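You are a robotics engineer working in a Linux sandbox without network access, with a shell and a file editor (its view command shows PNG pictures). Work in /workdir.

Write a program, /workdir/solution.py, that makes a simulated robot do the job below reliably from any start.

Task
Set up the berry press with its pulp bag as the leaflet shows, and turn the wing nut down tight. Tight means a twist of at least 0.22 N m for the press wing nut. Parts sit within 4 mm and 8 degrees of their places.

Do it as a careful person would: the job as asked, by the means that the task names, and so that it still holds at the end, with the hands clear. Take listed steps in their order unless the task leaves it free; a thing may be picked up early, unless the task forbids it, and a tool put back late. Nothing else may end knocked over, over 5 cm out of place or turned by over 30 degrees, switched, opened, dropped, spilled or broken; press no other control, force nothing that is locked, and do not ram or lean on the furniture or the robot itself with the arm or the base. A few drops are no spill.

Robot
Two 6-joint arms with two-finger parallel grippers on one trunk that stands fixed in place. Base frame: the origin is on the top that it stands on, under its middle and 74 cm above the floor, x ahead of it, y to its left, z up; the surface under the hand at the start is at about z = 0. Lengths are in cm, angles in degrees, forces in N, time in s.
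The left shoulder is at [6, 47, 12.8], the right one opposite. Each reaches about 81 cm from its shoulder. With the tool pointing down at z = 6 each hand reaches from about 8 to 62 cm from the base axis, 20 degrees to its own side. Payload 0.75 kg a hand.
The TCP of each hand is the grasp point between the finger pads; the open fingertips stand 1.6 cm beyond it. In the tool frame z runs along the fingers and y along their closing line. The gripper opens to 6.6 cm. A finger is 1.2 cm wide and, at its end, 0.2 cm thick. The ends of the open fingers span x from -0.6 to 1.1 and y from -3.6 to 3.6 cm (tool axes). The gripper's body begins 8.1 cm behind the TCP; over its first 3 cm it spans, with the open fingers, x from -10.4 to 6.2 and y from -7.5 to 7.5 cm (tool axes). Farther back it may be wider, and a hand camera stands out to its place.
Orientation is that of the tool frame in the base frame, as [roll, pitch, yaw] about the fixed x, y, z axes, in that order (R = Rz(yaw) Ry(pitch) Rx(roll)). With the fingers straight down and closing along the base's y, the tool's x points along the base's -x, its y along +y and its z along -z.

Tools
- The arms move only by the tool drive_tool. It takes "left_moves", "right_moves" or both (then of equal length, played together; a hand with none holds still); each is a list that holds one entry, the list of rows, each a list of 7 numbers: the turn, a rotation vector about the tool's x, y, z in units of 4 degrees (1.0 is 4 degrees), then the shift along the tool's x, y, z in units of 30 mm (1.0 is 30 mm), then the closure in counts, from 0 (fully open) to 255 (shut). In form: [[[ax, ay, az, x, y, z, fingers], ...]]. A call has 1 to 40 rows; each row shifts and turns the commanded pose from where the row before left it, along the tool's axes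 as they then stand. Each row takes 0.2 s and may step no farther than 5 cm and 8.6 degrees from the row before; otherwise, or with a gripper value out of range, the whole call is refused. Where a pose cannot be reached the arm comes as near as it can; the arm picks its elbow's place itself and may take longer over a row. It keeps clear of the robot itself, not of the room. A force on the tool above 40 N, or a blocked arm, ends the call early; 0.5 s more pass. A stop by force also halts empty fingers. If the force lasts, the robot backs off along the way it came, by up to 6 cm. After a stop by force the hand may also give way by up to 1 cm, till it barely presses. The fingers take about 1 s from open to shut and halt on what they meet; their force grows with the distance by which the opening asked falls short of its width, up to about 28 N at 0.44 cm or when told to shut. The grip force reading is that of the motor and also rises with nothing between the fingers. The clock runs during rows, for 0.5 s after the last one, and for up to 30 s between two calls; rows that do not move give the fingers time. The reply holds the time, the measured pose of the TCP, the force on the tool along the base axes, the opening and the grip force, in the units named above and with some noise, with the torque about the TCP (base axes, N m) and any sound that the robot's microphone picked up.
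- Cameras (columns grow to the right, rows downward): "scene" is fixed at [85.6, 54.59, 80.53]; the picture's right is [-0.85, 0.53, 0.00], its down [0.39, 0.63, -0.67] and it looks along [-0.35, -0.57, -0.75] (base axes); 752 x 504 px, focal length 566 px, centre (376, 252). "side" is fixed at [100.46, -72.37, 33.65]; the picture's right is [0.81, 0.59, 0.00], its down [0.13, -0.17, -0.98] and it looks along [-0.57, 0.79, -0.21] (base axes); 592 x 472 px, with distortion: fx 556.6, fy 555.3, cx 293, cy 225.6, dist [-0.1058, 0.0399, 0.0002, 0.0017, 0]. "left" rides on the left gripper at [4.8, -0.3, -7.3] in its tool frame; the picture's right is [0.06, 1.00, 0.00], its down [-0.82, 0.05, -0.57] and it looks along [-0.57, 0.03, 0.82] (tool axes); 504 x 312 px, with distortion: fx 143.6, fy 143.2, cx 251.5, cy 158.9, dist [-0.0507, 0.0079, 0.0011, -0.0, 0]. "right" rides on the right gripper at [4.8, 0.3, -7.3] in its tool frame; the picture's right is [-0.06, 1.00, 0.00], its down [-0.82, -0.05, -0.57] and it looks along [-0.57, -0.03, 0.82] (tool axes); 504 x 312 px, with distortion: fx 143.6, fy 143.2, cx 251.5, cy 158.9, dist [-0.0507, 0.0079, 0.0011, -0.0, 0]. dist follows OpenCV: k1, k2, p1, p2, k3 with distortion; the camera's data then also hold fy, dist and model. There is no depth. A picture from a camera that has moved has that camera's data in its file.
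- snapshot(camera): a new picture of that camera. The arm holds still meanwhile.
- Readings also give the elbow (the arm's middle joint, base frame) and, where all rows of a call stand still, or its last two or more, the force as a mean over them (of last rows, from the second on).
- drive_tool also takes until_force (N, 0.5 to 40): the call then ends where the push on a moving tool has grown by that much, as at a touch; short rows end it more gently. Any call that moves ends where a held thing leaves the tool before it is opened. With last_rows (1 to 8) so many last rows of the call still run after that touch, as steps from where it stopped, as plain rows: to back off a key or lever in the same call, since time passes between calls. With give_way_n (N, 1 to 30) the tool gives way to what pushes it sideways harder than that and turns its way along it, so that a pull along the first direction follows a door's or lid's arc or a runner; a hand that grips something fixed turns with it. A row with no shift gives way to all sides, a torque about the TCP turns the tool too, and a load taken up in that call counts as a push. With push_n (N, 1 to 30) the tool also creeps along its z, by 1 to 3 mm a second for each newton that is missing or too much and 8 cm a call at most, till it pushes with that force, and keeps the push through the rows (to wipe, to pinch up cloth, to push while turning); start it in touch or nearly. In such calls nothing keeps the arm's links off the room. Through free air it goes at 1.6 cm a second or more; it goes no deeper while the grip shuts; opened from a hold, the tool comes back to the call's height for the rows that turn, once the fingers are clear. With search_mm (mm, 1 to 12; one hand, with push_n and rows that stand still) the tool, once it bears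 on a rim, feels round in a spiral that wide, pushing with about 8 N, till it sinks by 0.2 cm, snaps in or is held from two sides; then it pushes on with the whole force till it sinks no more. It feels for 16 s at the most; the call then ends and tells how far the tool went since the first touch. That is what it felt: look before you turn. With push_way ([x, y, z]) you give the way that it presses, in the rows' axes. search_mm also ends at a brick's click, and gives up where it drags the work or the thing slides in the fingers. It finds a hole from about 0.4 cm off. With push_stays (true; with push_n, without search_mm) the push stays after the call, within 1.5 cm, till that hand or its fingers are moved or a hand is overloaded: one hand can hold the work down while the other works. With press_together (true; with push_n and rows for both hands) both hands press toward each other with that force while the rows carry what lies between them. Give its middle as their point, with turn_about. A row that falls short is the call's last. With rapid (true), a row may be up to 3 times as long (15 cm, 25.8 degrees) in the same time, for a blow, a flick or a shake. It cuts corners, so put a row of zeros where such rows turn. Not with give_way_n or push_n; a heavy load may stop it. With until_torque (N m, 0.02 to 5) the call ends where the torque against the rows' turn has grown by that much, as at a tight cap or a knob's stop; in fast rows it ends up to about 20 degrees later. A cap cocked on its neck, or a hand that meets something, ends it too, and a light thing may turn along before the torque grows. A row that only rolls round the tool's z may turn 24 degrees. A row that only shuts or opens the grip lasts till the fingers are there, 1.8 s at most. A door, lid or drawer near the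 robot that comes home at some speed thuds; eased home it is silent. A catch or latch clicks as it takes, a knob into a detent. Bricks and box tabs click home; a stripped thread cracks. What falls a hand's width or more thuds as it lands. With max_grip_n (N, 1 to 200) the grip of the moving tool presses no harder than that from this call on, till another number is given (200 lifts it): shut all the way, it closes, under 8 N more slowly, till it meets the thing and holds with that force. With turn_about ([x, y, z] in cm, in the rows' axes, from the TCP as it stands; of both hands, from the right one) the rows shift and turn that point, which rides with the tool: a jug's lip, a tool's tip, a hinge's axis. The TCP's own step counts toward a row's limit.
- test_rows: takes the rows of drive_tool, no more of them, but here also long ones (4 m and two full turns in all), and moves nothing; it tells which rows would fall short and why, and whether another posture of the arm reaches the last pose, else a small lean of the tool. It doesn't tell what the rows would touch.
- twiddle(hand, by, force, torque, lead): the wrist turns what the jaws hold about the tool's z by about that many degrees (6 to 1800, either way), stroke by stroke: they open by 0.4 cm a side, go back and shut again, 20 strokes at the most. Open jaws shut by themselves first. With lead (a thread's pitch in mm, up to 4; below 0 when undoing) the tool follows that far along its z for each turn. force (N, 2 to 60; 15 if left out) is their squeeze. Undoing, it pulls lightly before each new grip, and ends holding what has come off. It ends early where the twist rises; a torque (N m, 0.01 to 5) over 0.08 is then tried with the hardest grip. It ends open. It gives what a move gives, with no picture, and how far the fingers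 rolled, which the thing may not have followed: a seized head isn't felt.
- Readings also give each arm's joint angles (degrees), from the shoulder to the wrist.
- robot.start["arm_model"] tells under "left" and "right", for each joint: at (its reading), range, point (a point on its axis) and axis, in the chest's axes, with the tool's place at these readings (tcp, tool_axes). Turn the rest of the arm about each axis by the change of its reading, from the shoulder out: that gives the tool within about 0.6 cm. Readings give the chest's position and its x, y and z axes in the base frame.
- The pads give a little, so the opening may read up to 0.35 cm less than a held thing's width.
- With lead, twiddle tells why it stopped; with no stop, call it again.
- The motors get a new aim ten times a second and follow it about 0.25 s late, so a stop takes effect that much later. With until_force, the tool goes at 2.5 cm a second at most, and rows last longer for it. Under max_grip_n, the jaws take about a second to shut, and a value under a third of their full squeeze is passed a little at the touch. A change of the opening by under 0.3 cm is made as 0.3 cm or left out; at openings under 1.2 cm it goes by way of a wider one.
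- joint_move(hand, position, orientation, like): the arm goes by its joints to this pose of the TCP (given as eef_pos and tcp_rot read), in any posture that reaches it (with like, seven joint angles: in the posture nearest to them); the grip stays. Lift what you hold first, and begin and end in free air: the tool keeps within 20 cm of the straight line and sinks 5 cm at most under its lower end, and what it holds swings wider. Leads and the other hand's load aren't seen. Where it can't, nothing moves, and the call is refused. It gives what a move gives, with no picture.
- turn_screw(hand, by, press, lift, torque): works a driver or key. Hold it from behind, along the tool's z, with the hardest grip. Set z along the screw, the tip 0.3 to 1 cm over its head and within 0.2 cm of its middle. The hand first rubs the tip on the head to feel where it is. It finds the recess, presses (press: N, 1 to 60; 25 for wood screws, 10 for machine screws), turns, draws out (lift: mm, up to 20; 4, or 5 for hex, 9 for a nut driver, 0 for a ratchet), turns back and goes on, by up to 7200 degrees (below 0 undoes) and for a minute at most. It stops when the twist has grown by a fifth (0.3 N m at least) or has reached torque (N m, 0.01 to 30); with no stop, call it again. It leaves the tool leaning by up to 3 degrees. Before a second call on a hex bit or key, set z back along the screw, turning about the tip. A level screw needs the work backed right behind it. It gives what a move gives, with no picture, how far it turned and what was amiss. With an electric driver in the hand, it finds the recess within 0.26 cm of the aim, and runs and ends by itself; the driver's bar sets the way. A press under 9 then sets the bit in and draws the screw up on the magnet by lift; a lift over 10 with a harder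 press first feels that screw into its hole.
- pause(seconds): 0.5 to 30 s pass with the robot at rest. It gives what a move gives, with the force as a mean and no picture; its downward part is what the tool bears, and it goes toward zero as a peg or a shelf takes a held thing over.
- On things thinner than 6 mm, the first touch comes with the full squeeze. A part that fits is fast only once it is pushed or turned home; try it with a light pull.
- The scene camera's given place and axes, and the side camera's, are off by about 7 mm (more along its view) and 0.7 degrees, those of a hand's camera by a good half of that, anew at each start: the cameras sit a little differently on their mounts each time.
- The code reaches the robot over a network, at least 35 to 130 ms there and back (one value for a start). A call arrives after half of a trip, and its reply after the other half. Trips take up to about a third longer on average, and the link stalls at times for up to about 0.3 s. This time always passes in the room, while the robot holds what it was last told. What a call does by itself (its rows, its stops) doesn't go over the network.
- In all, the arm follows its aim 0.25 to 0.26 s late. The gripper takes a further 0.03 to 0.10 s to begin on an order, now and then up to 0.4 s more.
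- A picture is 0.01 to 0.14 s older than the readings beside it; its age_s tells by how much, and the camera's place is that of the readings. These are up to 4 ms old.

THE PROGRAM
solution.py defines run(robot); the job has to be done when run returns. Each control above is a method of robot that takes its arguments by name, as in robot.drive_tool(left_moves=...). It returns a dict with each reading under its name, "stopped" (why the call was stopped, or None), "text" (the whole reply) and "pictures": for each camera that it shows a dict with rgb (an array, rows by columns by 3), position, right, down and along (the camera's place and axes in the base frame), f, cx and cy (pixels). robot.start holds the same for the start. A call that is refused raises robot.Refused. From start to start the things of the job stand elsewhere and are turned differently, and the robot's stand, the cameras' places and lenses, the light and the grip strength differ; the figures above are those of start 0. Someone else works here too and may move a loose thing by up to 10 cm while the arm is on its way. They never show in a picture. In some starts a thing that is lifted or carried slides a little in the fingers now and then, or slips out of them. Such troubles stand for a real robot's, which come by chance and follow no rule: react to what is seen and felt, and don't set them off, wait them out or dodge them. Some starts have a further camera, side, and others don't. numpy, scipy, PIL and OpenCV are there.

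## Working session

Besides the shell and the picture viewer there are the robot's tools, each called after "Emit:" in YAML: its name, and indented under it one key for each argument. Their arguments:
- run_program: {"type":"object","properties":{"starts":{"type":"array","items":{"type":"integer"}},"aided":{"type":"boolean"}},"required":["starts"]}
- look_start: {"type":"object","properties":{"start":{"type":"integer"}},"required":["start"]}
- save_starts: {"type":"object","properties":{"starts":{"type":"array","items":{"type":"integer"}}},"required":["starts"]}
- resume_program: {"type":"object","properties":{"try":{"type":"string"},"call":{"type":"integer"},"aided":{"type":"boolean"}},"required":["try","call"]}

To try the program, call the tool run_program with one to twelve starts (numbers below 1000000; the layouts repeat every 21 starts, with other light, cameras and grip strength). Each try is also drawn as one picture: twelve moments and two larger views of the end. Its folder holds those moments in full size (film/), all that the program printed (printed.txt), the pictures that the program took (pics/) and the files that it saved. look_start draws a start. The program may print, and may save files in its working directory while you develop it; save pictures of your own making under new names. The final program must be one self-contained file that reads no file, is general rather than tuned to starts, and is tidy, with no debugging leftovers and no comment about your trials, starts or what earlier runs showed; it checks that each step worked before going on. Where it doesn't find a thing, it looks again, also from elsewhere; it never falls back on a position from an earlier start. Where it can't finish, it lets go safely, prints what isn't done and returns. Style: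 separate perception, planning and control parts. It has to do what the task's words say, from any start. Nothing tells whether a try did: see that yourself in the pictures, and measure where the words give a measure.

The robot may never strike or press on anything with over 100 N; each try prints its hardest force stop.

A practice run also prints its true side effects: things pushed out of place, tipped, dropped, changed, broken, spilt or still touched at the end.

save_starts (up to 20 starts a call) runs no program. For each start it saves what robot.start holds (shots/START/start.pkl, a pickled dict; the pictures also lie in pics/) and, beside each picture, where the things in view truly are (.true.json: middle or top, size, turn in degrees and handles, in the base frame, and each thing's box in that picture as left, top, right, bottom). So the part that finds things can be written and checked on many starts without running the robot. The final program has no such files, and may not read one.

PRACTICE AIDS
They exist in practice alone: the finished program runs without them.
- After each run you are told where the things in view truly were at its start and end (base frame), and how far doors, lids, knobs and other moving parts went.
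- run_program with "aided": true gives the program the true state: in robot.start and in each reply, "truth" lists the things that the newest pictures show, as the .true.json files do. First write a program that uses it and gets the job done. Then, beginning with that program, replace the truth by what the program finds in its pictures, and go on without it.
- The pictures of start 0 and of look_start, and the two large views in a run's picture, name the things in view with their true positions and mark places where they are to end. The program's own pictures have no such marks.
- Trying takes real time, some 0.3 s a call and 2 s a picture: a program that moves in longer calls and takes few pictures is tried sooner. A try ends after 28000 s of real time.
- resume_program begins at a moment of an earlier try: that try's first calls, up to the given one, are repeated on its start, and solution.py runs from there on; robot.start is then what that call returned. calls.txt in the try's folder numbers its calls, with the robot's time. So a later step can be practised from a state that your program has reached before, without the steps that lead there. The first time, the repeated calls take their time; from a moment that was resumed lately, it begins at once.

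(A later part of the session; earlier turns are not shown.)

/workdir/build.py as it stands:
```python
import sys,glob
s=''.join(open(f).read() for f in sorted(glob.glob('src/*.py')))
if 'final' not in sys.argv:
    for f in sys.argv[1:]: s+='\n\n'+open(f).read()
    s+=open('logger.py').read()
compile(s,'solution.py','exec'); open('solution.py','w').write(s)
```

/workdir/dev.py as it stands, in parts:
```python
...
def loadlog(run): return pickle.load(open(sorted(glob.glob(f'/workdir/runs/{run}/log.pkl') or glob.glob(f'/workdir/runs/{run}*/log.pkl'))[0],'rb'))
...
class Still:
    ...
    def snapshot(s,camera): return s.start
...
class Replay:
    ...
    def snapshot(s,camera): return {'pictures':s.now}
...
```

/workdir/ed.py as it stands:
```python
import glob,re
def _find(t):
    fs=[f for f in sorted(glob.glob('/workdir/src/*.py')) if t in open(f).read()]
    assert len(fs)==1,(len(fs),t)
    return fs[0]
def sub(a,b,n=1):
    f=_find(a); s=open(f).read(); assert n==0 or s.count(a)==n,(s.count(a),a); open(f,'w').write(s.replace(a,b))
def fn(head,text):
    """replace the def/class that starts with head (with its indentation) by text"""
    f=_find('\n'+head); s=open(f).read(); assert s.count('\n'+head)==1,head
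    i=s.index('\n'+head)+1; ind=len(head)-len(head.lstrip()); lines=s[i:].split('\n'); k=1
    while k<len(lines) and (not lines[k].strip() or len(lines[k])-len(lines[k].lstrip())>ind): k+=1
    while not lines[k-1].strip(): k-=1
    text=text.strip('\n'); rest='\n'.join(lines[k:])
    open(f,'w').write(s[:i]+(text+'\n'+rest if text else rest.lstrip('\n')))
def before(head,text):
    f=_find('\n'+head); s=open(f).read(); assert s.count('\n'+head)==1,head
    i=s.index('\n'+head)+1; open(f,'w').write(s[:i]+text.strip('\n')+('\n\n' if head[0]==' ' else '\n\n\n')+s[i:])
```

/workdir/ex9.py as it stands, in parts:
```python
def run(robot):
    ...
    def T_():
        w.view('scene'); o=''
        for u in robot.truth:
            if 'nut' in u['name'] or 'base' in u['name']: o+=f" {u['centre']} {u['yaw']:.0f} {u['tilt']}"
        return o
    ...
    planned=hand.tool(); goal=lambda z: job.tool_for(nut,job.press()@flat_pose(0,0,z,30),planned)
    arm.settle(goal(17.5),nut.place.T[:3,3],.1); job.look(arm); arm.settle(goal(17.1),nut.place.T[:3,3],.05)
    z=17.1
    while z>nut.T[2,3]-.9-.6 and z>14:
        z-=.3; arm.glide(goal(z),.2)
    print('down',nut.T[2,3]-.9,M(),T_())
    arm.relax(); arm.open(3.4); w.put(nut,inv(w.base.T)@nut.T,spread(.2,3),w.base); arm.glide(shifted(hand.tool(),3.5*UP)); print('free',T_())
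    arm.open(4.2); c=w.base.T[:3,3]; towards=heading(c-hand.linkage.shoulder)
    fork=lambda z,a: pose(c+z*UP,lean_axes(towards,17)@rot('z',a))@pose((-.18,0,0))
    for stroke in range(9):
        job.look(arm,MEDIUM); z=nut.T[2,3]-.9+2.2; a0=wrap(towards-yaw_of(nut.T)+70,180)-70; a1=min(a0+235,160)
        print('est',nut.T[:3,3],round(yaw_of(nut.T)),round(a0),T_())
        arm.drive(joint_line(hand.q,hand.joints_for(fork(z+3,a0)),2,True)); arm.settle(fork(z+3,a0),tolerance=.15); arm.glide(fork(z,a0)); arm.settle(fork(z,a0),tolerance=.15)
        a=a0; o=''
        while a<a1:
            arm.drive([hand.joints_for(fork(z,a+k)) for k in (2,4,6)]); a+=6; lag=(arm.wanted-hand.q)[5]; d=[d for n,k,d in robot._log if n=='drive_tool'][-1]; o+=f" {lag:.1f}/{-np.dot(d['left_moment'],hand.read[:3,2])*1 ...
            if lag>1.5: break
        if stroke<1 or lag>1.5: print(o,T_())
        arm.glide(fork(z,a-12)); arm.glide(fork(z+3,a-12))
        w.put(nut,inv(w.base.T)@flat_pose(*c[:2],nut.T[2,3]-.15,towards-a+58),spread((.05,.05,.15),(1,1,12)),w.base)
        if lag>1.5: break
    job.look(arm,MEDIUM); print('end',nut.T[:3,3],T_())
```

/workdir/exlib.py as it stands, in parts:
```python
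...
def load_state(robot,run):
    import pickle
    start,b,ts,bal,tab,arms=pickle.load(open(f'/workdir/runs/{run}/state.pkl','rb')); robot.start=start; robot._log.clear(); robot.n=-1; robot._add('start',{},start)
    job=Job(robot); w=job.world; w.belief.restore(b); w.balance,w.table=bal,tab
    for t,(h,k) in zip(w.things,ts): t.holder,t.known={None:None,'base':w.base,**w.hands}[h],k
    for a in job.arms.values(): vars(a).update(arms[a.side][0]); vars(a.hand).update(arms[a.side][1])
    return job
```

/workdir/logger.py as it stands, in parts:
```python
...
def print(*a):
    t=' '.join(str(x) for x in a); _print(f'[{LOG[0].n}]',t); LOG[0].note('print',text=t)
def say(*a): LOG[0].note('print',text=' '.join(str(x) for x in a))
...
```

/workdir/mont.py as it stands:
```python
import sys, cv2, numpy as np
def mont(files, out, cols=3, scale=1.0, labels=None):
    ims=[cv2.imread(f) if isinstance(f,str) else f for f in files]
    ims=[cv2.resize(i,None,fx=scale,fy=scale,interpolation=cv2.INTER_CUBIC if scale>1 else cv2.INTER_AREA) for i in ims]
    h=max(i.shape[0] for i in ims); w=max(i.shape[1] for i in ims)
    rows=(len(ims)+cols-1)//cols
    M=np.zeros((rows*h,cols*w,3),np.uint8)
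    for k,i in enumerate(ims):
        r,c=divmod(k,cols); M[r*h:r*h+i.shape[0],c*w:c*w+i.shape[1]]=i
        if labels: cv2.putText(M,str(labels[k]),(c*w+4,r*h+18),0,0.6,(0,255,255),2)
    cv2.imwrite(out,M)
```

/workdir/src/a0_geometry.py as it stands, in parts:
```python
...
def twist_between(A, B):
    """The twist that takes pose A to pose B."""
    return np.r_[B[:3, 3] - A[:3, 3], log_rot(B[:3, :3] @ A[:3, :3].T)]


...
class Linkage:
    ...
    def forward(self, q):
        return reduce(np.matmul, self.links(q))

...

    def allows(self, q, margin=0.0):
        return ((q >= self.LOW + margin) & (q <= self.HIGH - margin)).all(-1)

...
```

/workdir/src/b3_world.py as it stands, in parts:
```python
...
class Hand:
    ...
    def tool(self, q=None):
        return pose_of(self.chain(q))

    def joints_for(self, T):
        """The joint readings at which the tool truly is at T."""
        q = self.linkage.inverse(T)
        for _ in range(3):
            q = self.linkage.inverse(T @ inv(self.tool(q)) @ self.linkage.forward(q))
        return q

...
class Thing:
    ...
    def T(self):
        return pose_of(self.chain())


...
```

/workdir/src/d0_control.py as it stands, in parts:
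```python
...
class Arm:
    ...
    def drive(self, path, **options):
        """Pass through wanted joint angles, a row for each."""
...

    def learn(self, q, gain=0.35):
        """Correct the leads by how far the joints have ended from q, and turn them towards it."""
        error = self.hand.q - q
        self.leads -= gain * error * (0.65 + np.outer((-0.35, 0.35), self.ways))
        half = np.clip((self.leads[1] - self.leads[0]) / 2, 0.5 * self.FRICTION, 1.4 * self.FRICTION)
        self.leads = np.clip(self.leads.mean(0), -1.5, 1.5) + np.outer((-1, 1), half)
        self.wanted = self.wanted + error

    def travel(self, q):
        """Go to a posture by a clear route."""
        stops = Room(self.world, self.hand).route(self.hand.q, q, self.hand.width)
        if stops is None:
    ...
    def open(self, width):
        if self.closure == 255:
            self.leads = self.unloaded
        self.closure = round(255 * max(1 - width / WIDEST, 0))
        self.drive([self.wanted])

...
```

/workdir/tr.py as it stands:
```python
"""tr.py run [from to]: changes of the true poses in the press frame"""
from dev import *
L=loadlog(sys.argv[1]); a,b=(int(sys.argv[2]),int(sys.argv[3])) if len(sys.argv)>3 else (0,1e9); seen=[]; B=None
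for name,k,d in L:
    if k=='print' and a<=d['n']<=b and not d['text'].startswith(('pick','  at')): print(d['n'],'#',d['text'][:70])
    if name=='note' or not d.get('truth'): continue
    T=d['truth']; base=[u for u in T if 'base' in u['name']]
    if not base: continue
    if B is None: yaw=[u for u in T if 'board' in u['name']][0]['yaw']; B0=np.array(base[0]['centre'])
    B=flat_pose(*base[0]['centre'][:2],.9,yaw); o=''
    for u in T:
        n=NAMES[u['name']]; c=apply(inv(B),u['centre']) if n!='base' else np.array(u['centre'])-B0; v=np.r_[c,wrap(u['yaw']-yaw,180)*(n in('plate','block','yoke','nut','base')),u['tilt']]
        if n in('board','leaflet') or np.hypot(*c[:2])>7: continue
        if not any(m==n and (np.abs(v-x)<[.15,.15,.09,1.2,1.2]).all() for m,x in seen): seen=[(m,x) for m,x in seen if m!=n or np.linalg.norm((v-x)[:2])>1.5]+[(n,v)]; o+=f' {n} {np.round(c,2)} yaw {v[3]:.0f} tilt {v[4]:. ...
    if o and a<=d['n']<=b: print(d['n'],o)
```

```bash
cd /workdir && export OMP_NUM_THREADS=1 OPENBLAS_NUM_THREADS=1 && cat > /tmp/e.py <<'EOF'
import sys; sys.path.insert(0,'/workdir')
from ed import *
before('    def allows(','''
    def jacobian(self, q):
        """The tool's twist for one degree at each joint."""
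        return np.column_stack([twist_between(self.forward(q), self.forward(q + step)) for step in np.eye(6)])
''')
fn('    def learn(','''
    def learn(self, q, gain=0.35):
        """Correct the leads by how far the joints have ended from q, as far as that shows at the tool."""
        error = self.hand.q - q
        J = self.hand.linkage.jacobian(q) * np.repeat((1, 6), 3)[:, None]
        telling = J.T @ np.linalg.solve(J @ J.T + 0.1 ** 2 * np.eye(6), J @ error)
        self.leads -= gain * telling * (0.65 + np.outer((-0.35, 0.35), self.ways))
        half = np.clip((self.leads[1] - self.leads[0]) / 2, 0.5 * self.FRICTION, 1.4 * self.FRICTION)
        self.leads = np.clip(self.leads.mean(0), -1.5, 1.5) + np.outer((-1, 1), half)
        self.wanted = self.wanted + telling
''')
s=open('ex9.py').read()
s=s.replace('range(9)','range(16)').replace('towards,17','towards,20').replace("print('est'","say('est'").replace('nut.T[2,3]-.15','nut.T[2,3]-.09').replace('(.05,.05,.15)','(.05,.05,.05)')
s=s.replace("        while a<a1:\n","        if z-2.2>15.15: arm.drive([hand.joints_for(fork(z,k)) for k in np.arange(a0,a1,7)]); a=a1\n        while a<a1:\n")
s=s.replace("(2,4,6)]); a+=6","(1,2)]); a+=2").replace("            if lag>1.5: break\n","            hard+=lag>.5 or hard>0\n            if hard: print(o[-24:],d['left_force'],T_())\n            if hard>12 or lag>4: break\n").replace("a=a0; o=''","a=a0; o=''; hard=0").replace("        if stroke<1 or lag>1.5: print(o,T_())\n","").replace("        if lag>1.5: break","        if hard: break")
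open('ex9.py','w').write(s)
EOF
python /tmp/e.py; python build.py exlib.py ex9.py
```

```text
(no output)
```

Emit:
resume_program:
  try: "023_start2"
  call: 613
  aided: true

```text
start 2: the program ran to its end; ended at 1156 s after 382 calls; force stops 0; side effects: none; picture: runs/025_start2/film.png
truly, at the start (base frame, cm): berry press base middle [39.8, -0.5, 9.3], turned 84.0 degrees; drain grate middle [51.9, -13.4, 2.2], turned 84.0 degrees; berry pulp bag middle [48.4, -35.5, 2.9], turned -170.0 degrees; slatted press drum middle [34.0, -21.0, 4.4], turned 84.0 degrees; half-round press plate middle [34.6, 17.2, 2.5], turned 84.0 degrees; press block middle [40.7, 25.8, 1.9], turned 86.0 degrees; half-round press plate middle [45.2, 34.6, 2.3], turned -102.0 degrees; press block middle [58.0, 20.3, 1.9], turned 90.0 degrees; press yoke middle [46.8, 17.0, 2.2], turned -101.0 degrees; thrust ring middle [58.7, -1.0, 1.4], turned -81.0 degrees; press wing nut middle [56.2, 33.7, 1.8], turned -76.0 degrees; leaflet middle [18.0, 2.0, 14.2], turned 84.0 degrees; project board middle [34.3, 0.1, 0.5], turned 84.0 degrees
truly, at the end (base frame, cm): berry press base middle [39.9, -0.4, 9.3], turned 84.0 degrees; berry pulp bag middle [39.9, -0.5, 6.3], turned 0.0 degrees; slatted press drum middle [40.0, -0.3, 7.2], turned -11.0 degrees; half-round press plate middle [42.5, -0.6, 9.9], turned -97.0 degrees; press block middle [39.7, -2.4, 11.9], turned -97.0 degrees; half-round press plate middle [37.5, -0.1, 9.9], turned 83.0 degrees; press block middle [40.2, 1.7, 11.9], turned 82.0 degrees; press yoke middle [39.9, -0.4, 13.6], turned -99.0 degrees; thrust ring middle [39.8, -0.5, 15.4], turned -99.0 degrees; press wing nut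 middle [39.9, -0.4, 17.3], turned -92.0 degrees; project board middle [34.3, 0.1, 0.5], turned 84.0 degrees; leaflet middle [18.1, 2.0, 14.2], turned 84.0 degrees
[18] down 16.04769401316787 M 0.05 F 6.3 lag -0.0  [39.9, -0.3, 9.3] 84 0 [39.9, -0.3, 18.3] -66 0
[22] free  [39.9, -0.3, 9.3] 84 0 [39.9, -0.3, 18.3] -66 0
[352] /25 0.4/15 0.4/34 0.8/33 [9.3, -12.3, 2.7]  [39.9, -0.4, 9.3] 84 0 [39.9, -0.4, 17.3] -68 0
[354] /15 0.4/34 0.8/33 0.5/33 [11.1, -16.0, 2.4]  [39.9, -0.4, 9.3] 84 0 [39.9, -0.4, 17.3] -70 0
[356] /34 0.8/33 0.5/33 0.8/33 [1.4, -0.7, -5.9]  [39.9, -0.4, 9.3] 84 0 [39.9, -0.4, 17.3] -72 0
[358] /33 0.5/33 0.8/33 0.6/27 [12.4, -16.3, 3.1]  [39.9, -0.4, 9.3] 84 0 [39.9, -0.4, 17.3] -74 0
[360] /33 0.8/33 0.6/27 0.4/33 [-2.5, 2.8, -8.5]  [39.9, -0.4, 9.3] 84 0 [39.9, -0.4, 17.3] -76 0
[362] /33 0.6/27 0.4/33 0.8/32 [9.5, -11.4, 2.6]  [39.9, -0.4, 9.3] 84 0 [39.9, -0.4, 17.3] -78 0
[364] /27 0.4/33 0.8/32 0.7/36 [9.7, -13.8, 3.2]  [39.9, -0.4, 9.3] 84 0 [39.9, -0.4, 17.3] -80 0
[366] /33 0.8/32 0.7/36 0.6/35 [0.6, -1.0, -6.8]  [39.9, -0.4, 9.3] 84 0 [39.9, -0.4, 17.3] -82 0
[368] /32 0.7/36 0.6/35 0.8/40 [4.9, -4.9, -2.5]  [39.9, -0.4, 9.3] 84 0 [39.9, -0.4, 17.3] -84 0
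[370] /36 0.6/35 0.8/40 0.7/42 [-1.6, 2.2, -7.5]  [39.9, -0.4, 9.3] 84 0 [39.9, -0.4, 17.3] -86 0
[372] /35 0.8/40 0.7/42 0.9/51 [10.7, -13.3, 2.4]  [39.9, -0.4, 9.3] 84 0 [39.9, -0.4, 17.3] -88 0
[374] /40 0.7/42 0.9/51 1.1/57 [9.6, -11.4, 2.9]  [39.9, -0.4, 9.3] 84 0 [39.9, -0.4, 17.3] -90 0
[376] /42 0.9/51 1.1/57 1.1/60 [9.3, -12.0, 3.0]  [39.9, -0.4, 9.3] 84 0 [39.9, -0.4, 17.3] -92 0
[382] end [39.74 -0.24 15.82]  [39.9, -0.4, 9.3] 84 0 [39.9, -0.4, 17.3] -92 0
```

```bash
cd /workdir && export OMP_NUM_THREADS=1 OPENBLAS_NUM_THREADS=1 && python - <<'EOF'
from dev import *
L=loadlog('025_start2'); o=''
for n,k,d in L:
    if n=='drive_tool' and d['n']>215 and len(k['left_moves'][0])==2:
        z=Rotation.from_euler('xyz',d['left_tcp_rot'],degrees=True).as_matrix()[:,2]; o+=f" {d['left_joint angles'][6]:.0f}:{-100*np.dot(d['left_moment'],z):.0f}"
print(o)
EOF
cat runs/025_start2/calls.txt | tail -3; ls runs/025_start2
```

```text
 -50:16 -51:16 -53:16 -56:13 -58:15 -59:23 -61:21 -63:20 -65:21 -67:24 -70:16 -71:22 -73:19 -75:18 -77:20 -79:17 -81:17 -83:18 -85:19 -87:16 -89:17 -92:16 -94:16 -95:19 -97:22 -99:21 -101:17 -104:20 -105:25 -107:22 -109:15 -111:25 -113:21 -115:23 -117:19 -120:10 -121:13 -123:21 -125:18 -128:15 -130:18 -131:21 -134:19 -136:16 -138:20 -140:23 -141:22 -143:23 -146:22 -148:23 -150:14 -152:24 -154:21 -156:15 -157:19 -160:20 66:11 64:11 62:17 61:17 58:13 57:13 55:13 53:9 51:12 48:12 46:14 45:13 42:11 41:9 39:12 37:14 35:16 33:13 31:14 29:18 27:9 25:12 23:11 21:13 19:20 17:17 15:21 13:15 11:12 9:18 7:19 5:13 3:19 1:12 -1:17 -3:11 -5:17 -7:15 -9:16 -11:15 -13:17 -15:14 -17:22 -19:16 -21:15 -23:15 -25:22 -27:17 -29:21 -31:15 -33:19 -35:15 -36:18 -39:16 -41:20 -43:17 -45:16 -46:18 -49:21 -51:16 -52:19 -54:16 -57:19 -59:16 -60:27 -62:25 -64:15 -66:34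 -68:33 -70:33 -72:33 -74:27 -76:33 -78:32 -80:36 -82:35 -84:40 -86:42 -88:51 -90:57 -92:60
993 1154.8 s snapshot
994 1154.9 s snapshot
995 1155.5 s snapshot
calls.txt
film
film.png
log.pkl
pics
printed.txt
solution.py
```

```bash
cd /workdir && cat > solution.py <<'EOF'
import numpy as np
from scipy.spatial.transform import Rotation
def run(robot):
    for i in range(22):
        d=robot.drive_tool(left_moves=[[[0,0,.25,0,0,0,93]]*2+[[0,0,0,0,0,0,93]]*3])
        z=Rotation.from_euler('xyz',d['left_tcp_rot'],degrees=True).as_matrix()[:,2]
        t=robot.snapshot(camera='scene')['truth']
        print(d['left_joint angles'][6],round(-np.dot(d['left_moment'],z),2),*[f"{u['name'][-4:]} {u['yaw']:.0f}" for u in t if u['name'][-4:] in('base','yoke','ring',' nut')],[l for l in d['text'].split('\n') if 'heard' in l or 'stop' in l] or '')
    print(d['text'],[k for k in d])
EOF
grep -n "^\(98[6-9]\|990\)" runs/025_start2/calls.txt
```

```text
986:986 1150.5 s drive_tool
987:987 1150.6 s snapshot
988:988 1151.6 s drive_tool
989:989 1151.7 s snapshot
990:990 1152.9 s drive_tool
```

Emit:
resume_program:
  try: "025_start2"
  call: 989
  aided: true

```text
start 2: the program ran to its end; ended at 1188 s after 44 calls; force stops 0; side effects: press nut is still touched; picture: runs/026_start2/film.png
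truly, at the start (base frame, cm): berry press base middle [39.8, -0.5, 9.3], turned 84.0 degrees; drain grate middle [51.9, -13.4, 2.2], turned 84.0 degrees; berry pulp bag middle [48.4, -35.5, 2.9], turned -170.0 degrees; slatted press drum middle [34.0, -21.0, 4.4], turned 84.0 degrees; half-round press plate middle [34.6, 17.2, 2.5], turned 84.0 degrees; press block middle [40.7, 25.8, 1.9], turned 86.0 degrees; half-round press plate middle [45.2, 34.6, 2.3], turned -102.0 degrees; press block middle [58.0, 20.3, 1.9], turned 90.0 degrees; press yoke middle [46.8, 17.0, 2.2], turned -101.0 degrees; thrust ring middle [58.7, -1.0, 1.4], turned -81.0 degrees; press wing nut middle [56.2, 33.7, 1.8], turned -76.0 degrees; leaflet middle [18.0, 2.0, 14.2], turned 84.0 degrees; project board middle [34.3, 0.1, 0.5], turned 84.0 degrees
truly, at the end (base frame, cm): berry press base middle [39.5, -0.8, 9.3], turned 64.0 degrees; berry pulp bag middle [39.5, -1.0, 6.3], turned -19.0 degrees; slatted press drum middle [39.7, -0.8, 7.2], turned -30.0 degrees; half-round press plate middle [41.9, -2.0, 9.9], turned -117.0 degrees; press block middle [38.7, -2.7, 11.9], turned -117.0 degrees; half-round press plate middle [37.4, 0.3, 9.9], turned 63.0 degrees; press block middle [40.5, 1.0, 11.9], turned 62.0 degrees; press yoke middle [39.5, -0.9, 13.6], turned -119.0 degrees; thrust ring middle [39.4, -0.9, 15.4], turned -120.0 degrees; press wing nut middle [39.5, -0.9, 17.3], turned -137.0 degrees; project board middle [34.3, 0.1, 0.5], turned 84.0 degrees; leaflet middle [18.0, 2.0, 14.2], turned 84.0 degrees
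-93.5 0.59 base 84 yoke -99 ring -99  nut -94 
-95.7 0.69 base 83 yoke -99 ring -99  nut -96 
-97.7 0.68 base 83 yoke -99 ring -100  nut -98 
-99.7 0.68 base 83 yoke -100 ring -100  nut -100 
-101.5 0.74 base 82 yoke -100 ring -101  nut -102 
-103.5 0.82 base 82 yoke -101 ring -101  nut -104 
-105.4 0.63 base 81 yoke -102 ring -102  nut -106 
-107.6 0.7 base 80 yoke -103 ring -104  nut -109 
-109.6 0.78 base 78 yoke -105 ring -105  nut -111 
-111.4 0.73 base 77 yoke -106 ring -106  nut -113 
-113.7 0.77 base 75 yoke -108 ring -108  nut -115 
-115.5 0.86 base 74 yoke -109 ring -110  nut -117 
-117.5 0.89 base 74 yoke -109 ring -110  nut -119 
-119.3 0.88 base 73 yoke -110 ring -111  nut -121 
-121.6 0.87 base 71 yoke -112 ring -113  nut -123 
-123.6 0.77 base 70 yoke -113 ring -114  nut -126 
-125.6 0.83 base 69 yoke -114 ring -114  nut -127 
-127.2 0.93 base 69 yoke -114 ring -115  nut -129 
-129.4 0.78 base 67 yoke -116 ring -116  nut -131 
-131.8 0.75 base 65 yoke -118 ring -118  nut -134 
-133.3 0.85 base 65 yoke -118 ring -119  nut -135 
-135.4 0.85 base 64 yoke -119 ring -120  nut -137 
time_s: 1187.5
left_eef_pos: [39.35, -0.41, 18.63]
left_tcp_rot: [162.6, -14.2, -7.1]
left_force: [1.1, -1.4, -0.2]
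left_mean force: [-1.44, 1.14, -1.95]
left_moment: [0.02, 0.44, 0.77]
left_gripper_width: 4.27
left_finger_force: 7.0
left_joint angles: [54.3, 30.7, 0.0, 56.4, 1.9, 70.7, -135.4]
left_elbow: [17.88, 30.41, 35.58]
right_eef_pos: [41.45, -32.91, 26.82]
right_tcp_rot: [-180.0, 15.2, -144.5]
right_force: [5.9, 2.2, 2.2]
right_mean force: [7.25, 2.37, 2.87]
right_moment: [-0.1, 0.03, 0.06]
right_gripper_width: 3.77
right_finger_force: 0.1
right_joint angles: [19.5, -5.2, 0.0, 89.7, 4.1, 80.9, -16.1]
right_elbow: [9.01, -45.9, 43.2]
left joints allow a turn about the tool's z of: [30.0, -310.0]
chest position: [-0.03, -0.0, 12.8]
chest axes: [[1.0, 0.0, 0.0], [0.0, 1.0, 0.0], [0.0, 0.0, 1.0]] ['stopped', 'text', 'time_s', 'left_eef_pos', 'left_tcp_rot', 'left_force', 'left_mean force', 'left_moment', 'left_gripper_width', 'left_finger_force', 'left_joint angles', 'left_elbow', 'right_eef_pos', 'right_tcp_rot', 'right_force', 'right_mean force', 'right_moment', 'right_gripper_width', 'right_finger_force', 'right_joint angles', 'right_elbow', "left joints allow a turn about the tool's z of", 'chest position', 'chest axes', 'truth', 'pictures']
```

```bash
cd /workdir && export OMP_NUM_THREADS=1 OPENBLAS_NUM_THREADS=1 && python tl.py 023_start13 118 149 | cut -c1-130 | awk 'NR<14 || NR>21'; python tl.py 023_start2 120 183 | cut -c1-130 | awk 'NR%3==0 || NR>50';python tr.py 023_start2 90 200; python show.py 023_start13 143:sc,143:si,143:h 1.8 280
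```

```text
118 r [39.74 -1.04 18.32] lag [ 0.13 -0.08 -0.16] F [ 2  3 -7] w 4.39
119 r [39.64 -0.95 18.31] lag [ 0.05  0.   -0.17] F [ 0 -1 -9] w 4.39
122 LOOK ['right', 'scene', 'side']  bag 0.58 [39.67 -0.96 18.31] tilt 0.1 err [ 0.37  0.04  0.01  0.   -0.93]
123 r [39.64 -0.91 18.08] lag [ 0.02  0.04 -0.01] F [10 14  1] w 4.39
124 r [39.62 -0.91 17.88] lag [0.   0.03 0.04] F [ 8 14  2] w 4.39
125 r [39.72 -1.   17.71] lag [ 0.09 -0.05  0.12] F [6 7 2] w 4.39
126 r [39.64 -0.98 17.5 ] lag [ 0.02 -0.03  0.17] F [2 1 2] w 4.39
127 r [39.67 -0.93 17.05] lag [ 0.04  0.02 -0.04] F [1 2 2] w 4.39
128 r [39.62 -0.98 16.67] lag [ 0.01 -0.02 -0.16] F [-1 -3  0] w 4.39
129 r [39.64 -0.96 16.14] lag [0.01 0.01 0.02] F [2 1 2] w 4.39
130 r [39.61 -1.02 15.6 ] lag [-0.01 -0.05  0.17] F [2 3 2] w 4.39
131 r [39.66 -0.96 15.11] lag [ 0.04 -0.    0.2 ] F [2 4 7] w 4.39
132 r [39.75 -0.8  15.16] lag [0.11 0.14 0.72] F [-1 -1  8] w 4.39
141 r [39.63 -0.95 15.12] lag [0.01 0.01 0.69] F [-2 -5 -3] w 4.39
142 r [39.61 -0.98 15.08] lag [-0.01 -0.02  0.67] F [-3 -5 -4] w 4.39
143 r [39.62 -0.92 15.11] lag [0.   0.03 0.73] F [1 2 1] w 4.39
146 LOOK ['right', 'scene', 'side']  bag 0.56 [39.58 -0.91 15.08] tilt 0.3 err [ 0.38  0.08 -0.02  0.   -0.72]
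147 r [39.38 -1.13 14.9 ] lag [-0.19 -0.2  -0.14] F [-4 -5 -6] w 4.39
148 r [39.66 -0.78 15.39] lag [0.06 0.12 0.29] F [-3 -4 -1] w 5.1
149 r [37.36 -3.8  21.68] lag [0.16 0.13 0.06] F [ 0  0 -6] w 5.1
122 r [39.72 -0.5  18.06] lag [-0.09  0.02 -0.03] F [ 3  5 -4] w 4.34
125 r [39.82 -0.57 17.86] lag [ 0.01 -0.05 -0.23] F [ 2  4 -8] w 4.34
128 r [39.9  -0.53 18.12] lag [ 0.08 -0.02  0.26] F [ 8 12  1] w 4.34
131 r [39.8  -0.47 17.12] lag [-0.01  0.04  0.02] F [10 14  1] w 4.34
134 r [39.87 -0.48 16.13] lag [0.06 0.03 0.16] F [10 12  1] w 4.34
137 r [39.89 -0.51 15.33] lag [0.05 0.   0.65] F [ -8 -11   0] w 4.34
140 r [39.87 -0.5  15.34] lag [0.06 0.   0.67] F [ -8 -12   1] w 4.34
143 r [39.87 -0.51 15.34] lag [ 0.06 -0.    0.69] F [ -8 -12  -1] w 4.34
146 r [39.86 -0.55 15.3 ] lag [ 0.02 -0.02  0.66] F [5 6 7] w 4.34
149 r [39.63 -0.5  13.25] lag [-0.17  0.02  0.07] F [ 9 13 -2] w 4.34
152 r [39.71 -0.5  11.48] lag [-0.1   0.03 -0.24] F [0 0 4] w 4.34
155 r [39.86 -0.61  9.26] lag [ 0.04 -0.09 -0.36] F [1 1 1] w 4.34
158 r [39.89 -0.63  7.22] lag [ 0.07 -0.1  -0.3 ] F [1 0 1] w 4.34
161 r [39.74 -0.5   5.44] lag [-0.08  0.02  0.  ] F [-1 -2  6] w 4.34
164 r [40.1  -0.55  5.12] lag [ 0.26 -0.03  0.67] F [-10 -16   4] w 4.34
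167 r [40.08 -0.57  5.14] lag [ 0.25 -0.05  0.7 ] F [ -8 -12   0] w 4.34
170 r [40.05 -0.57  5.09] lag [ 0.22 -0.06  0.67] F [ 2 -1 -4] w 4.34
171 r [40.01 -0.61  5.1 ] lag [ 0.18 -0.09  0.7 ] F [ -5 -10  -4] w 4.34
172 r [40.02 -0.62  5.1 ] lag [ 0.19 -0.1   0.69] F [-4 -8 -1] w 4.34
173 r [40.09 -0.62  5.11] lag [ 0.25 -0.1   0.7 ] F [ -6 -13   1] w 4.34
174 r [40.04 -0.66  5.11] lag [ 0.21 -0.13  0.71] F [ -6 -12  -2] w 4.34
177 LOOK ['right', 'scene', 'side']  bag 0.58 [39.94 -0.64  5.13] tilt 0.0 err [-0.06 -0.14  0.03  0.   -0.95]
178 r [39.91 -0.69  5.13] lag [-0.03 -0.05  0.02] F [ 2  0 -4] w 4.34
179 r [39.83 -0.8   5.1 ] lag [-0.1  -0.16  0.01] F [-1 -1  2] w 4.99
180 r [37.9  -4.13 11.19] lag [-0.04  0.   -0.09] F [ 0  2 -6] w 5.04
183 LOOK ['right', 'scene', 'side'] 
183 #   at [-0.31 -0.04  0.07] 0.2
90 # bag right cost 2.2 25/59
105 # place bag
108  bag [ 0.08  0.21 19.9 ] yaw -0 tilt 3;
115  bag [ 0.01 -0.1  19.4 ] yaw -0 tilt 1;
175  bag [-0.09 -0.11  6.2 ] yaw -0 tilt 1;
181  base [0.1 0.2 0. ] yaw 0 tilt 0; bag [-0.3  -0.03  5.4 ] yaw -0 tilt 0;
184 # drum right cost 1.2 36/41
198 # place drum
```

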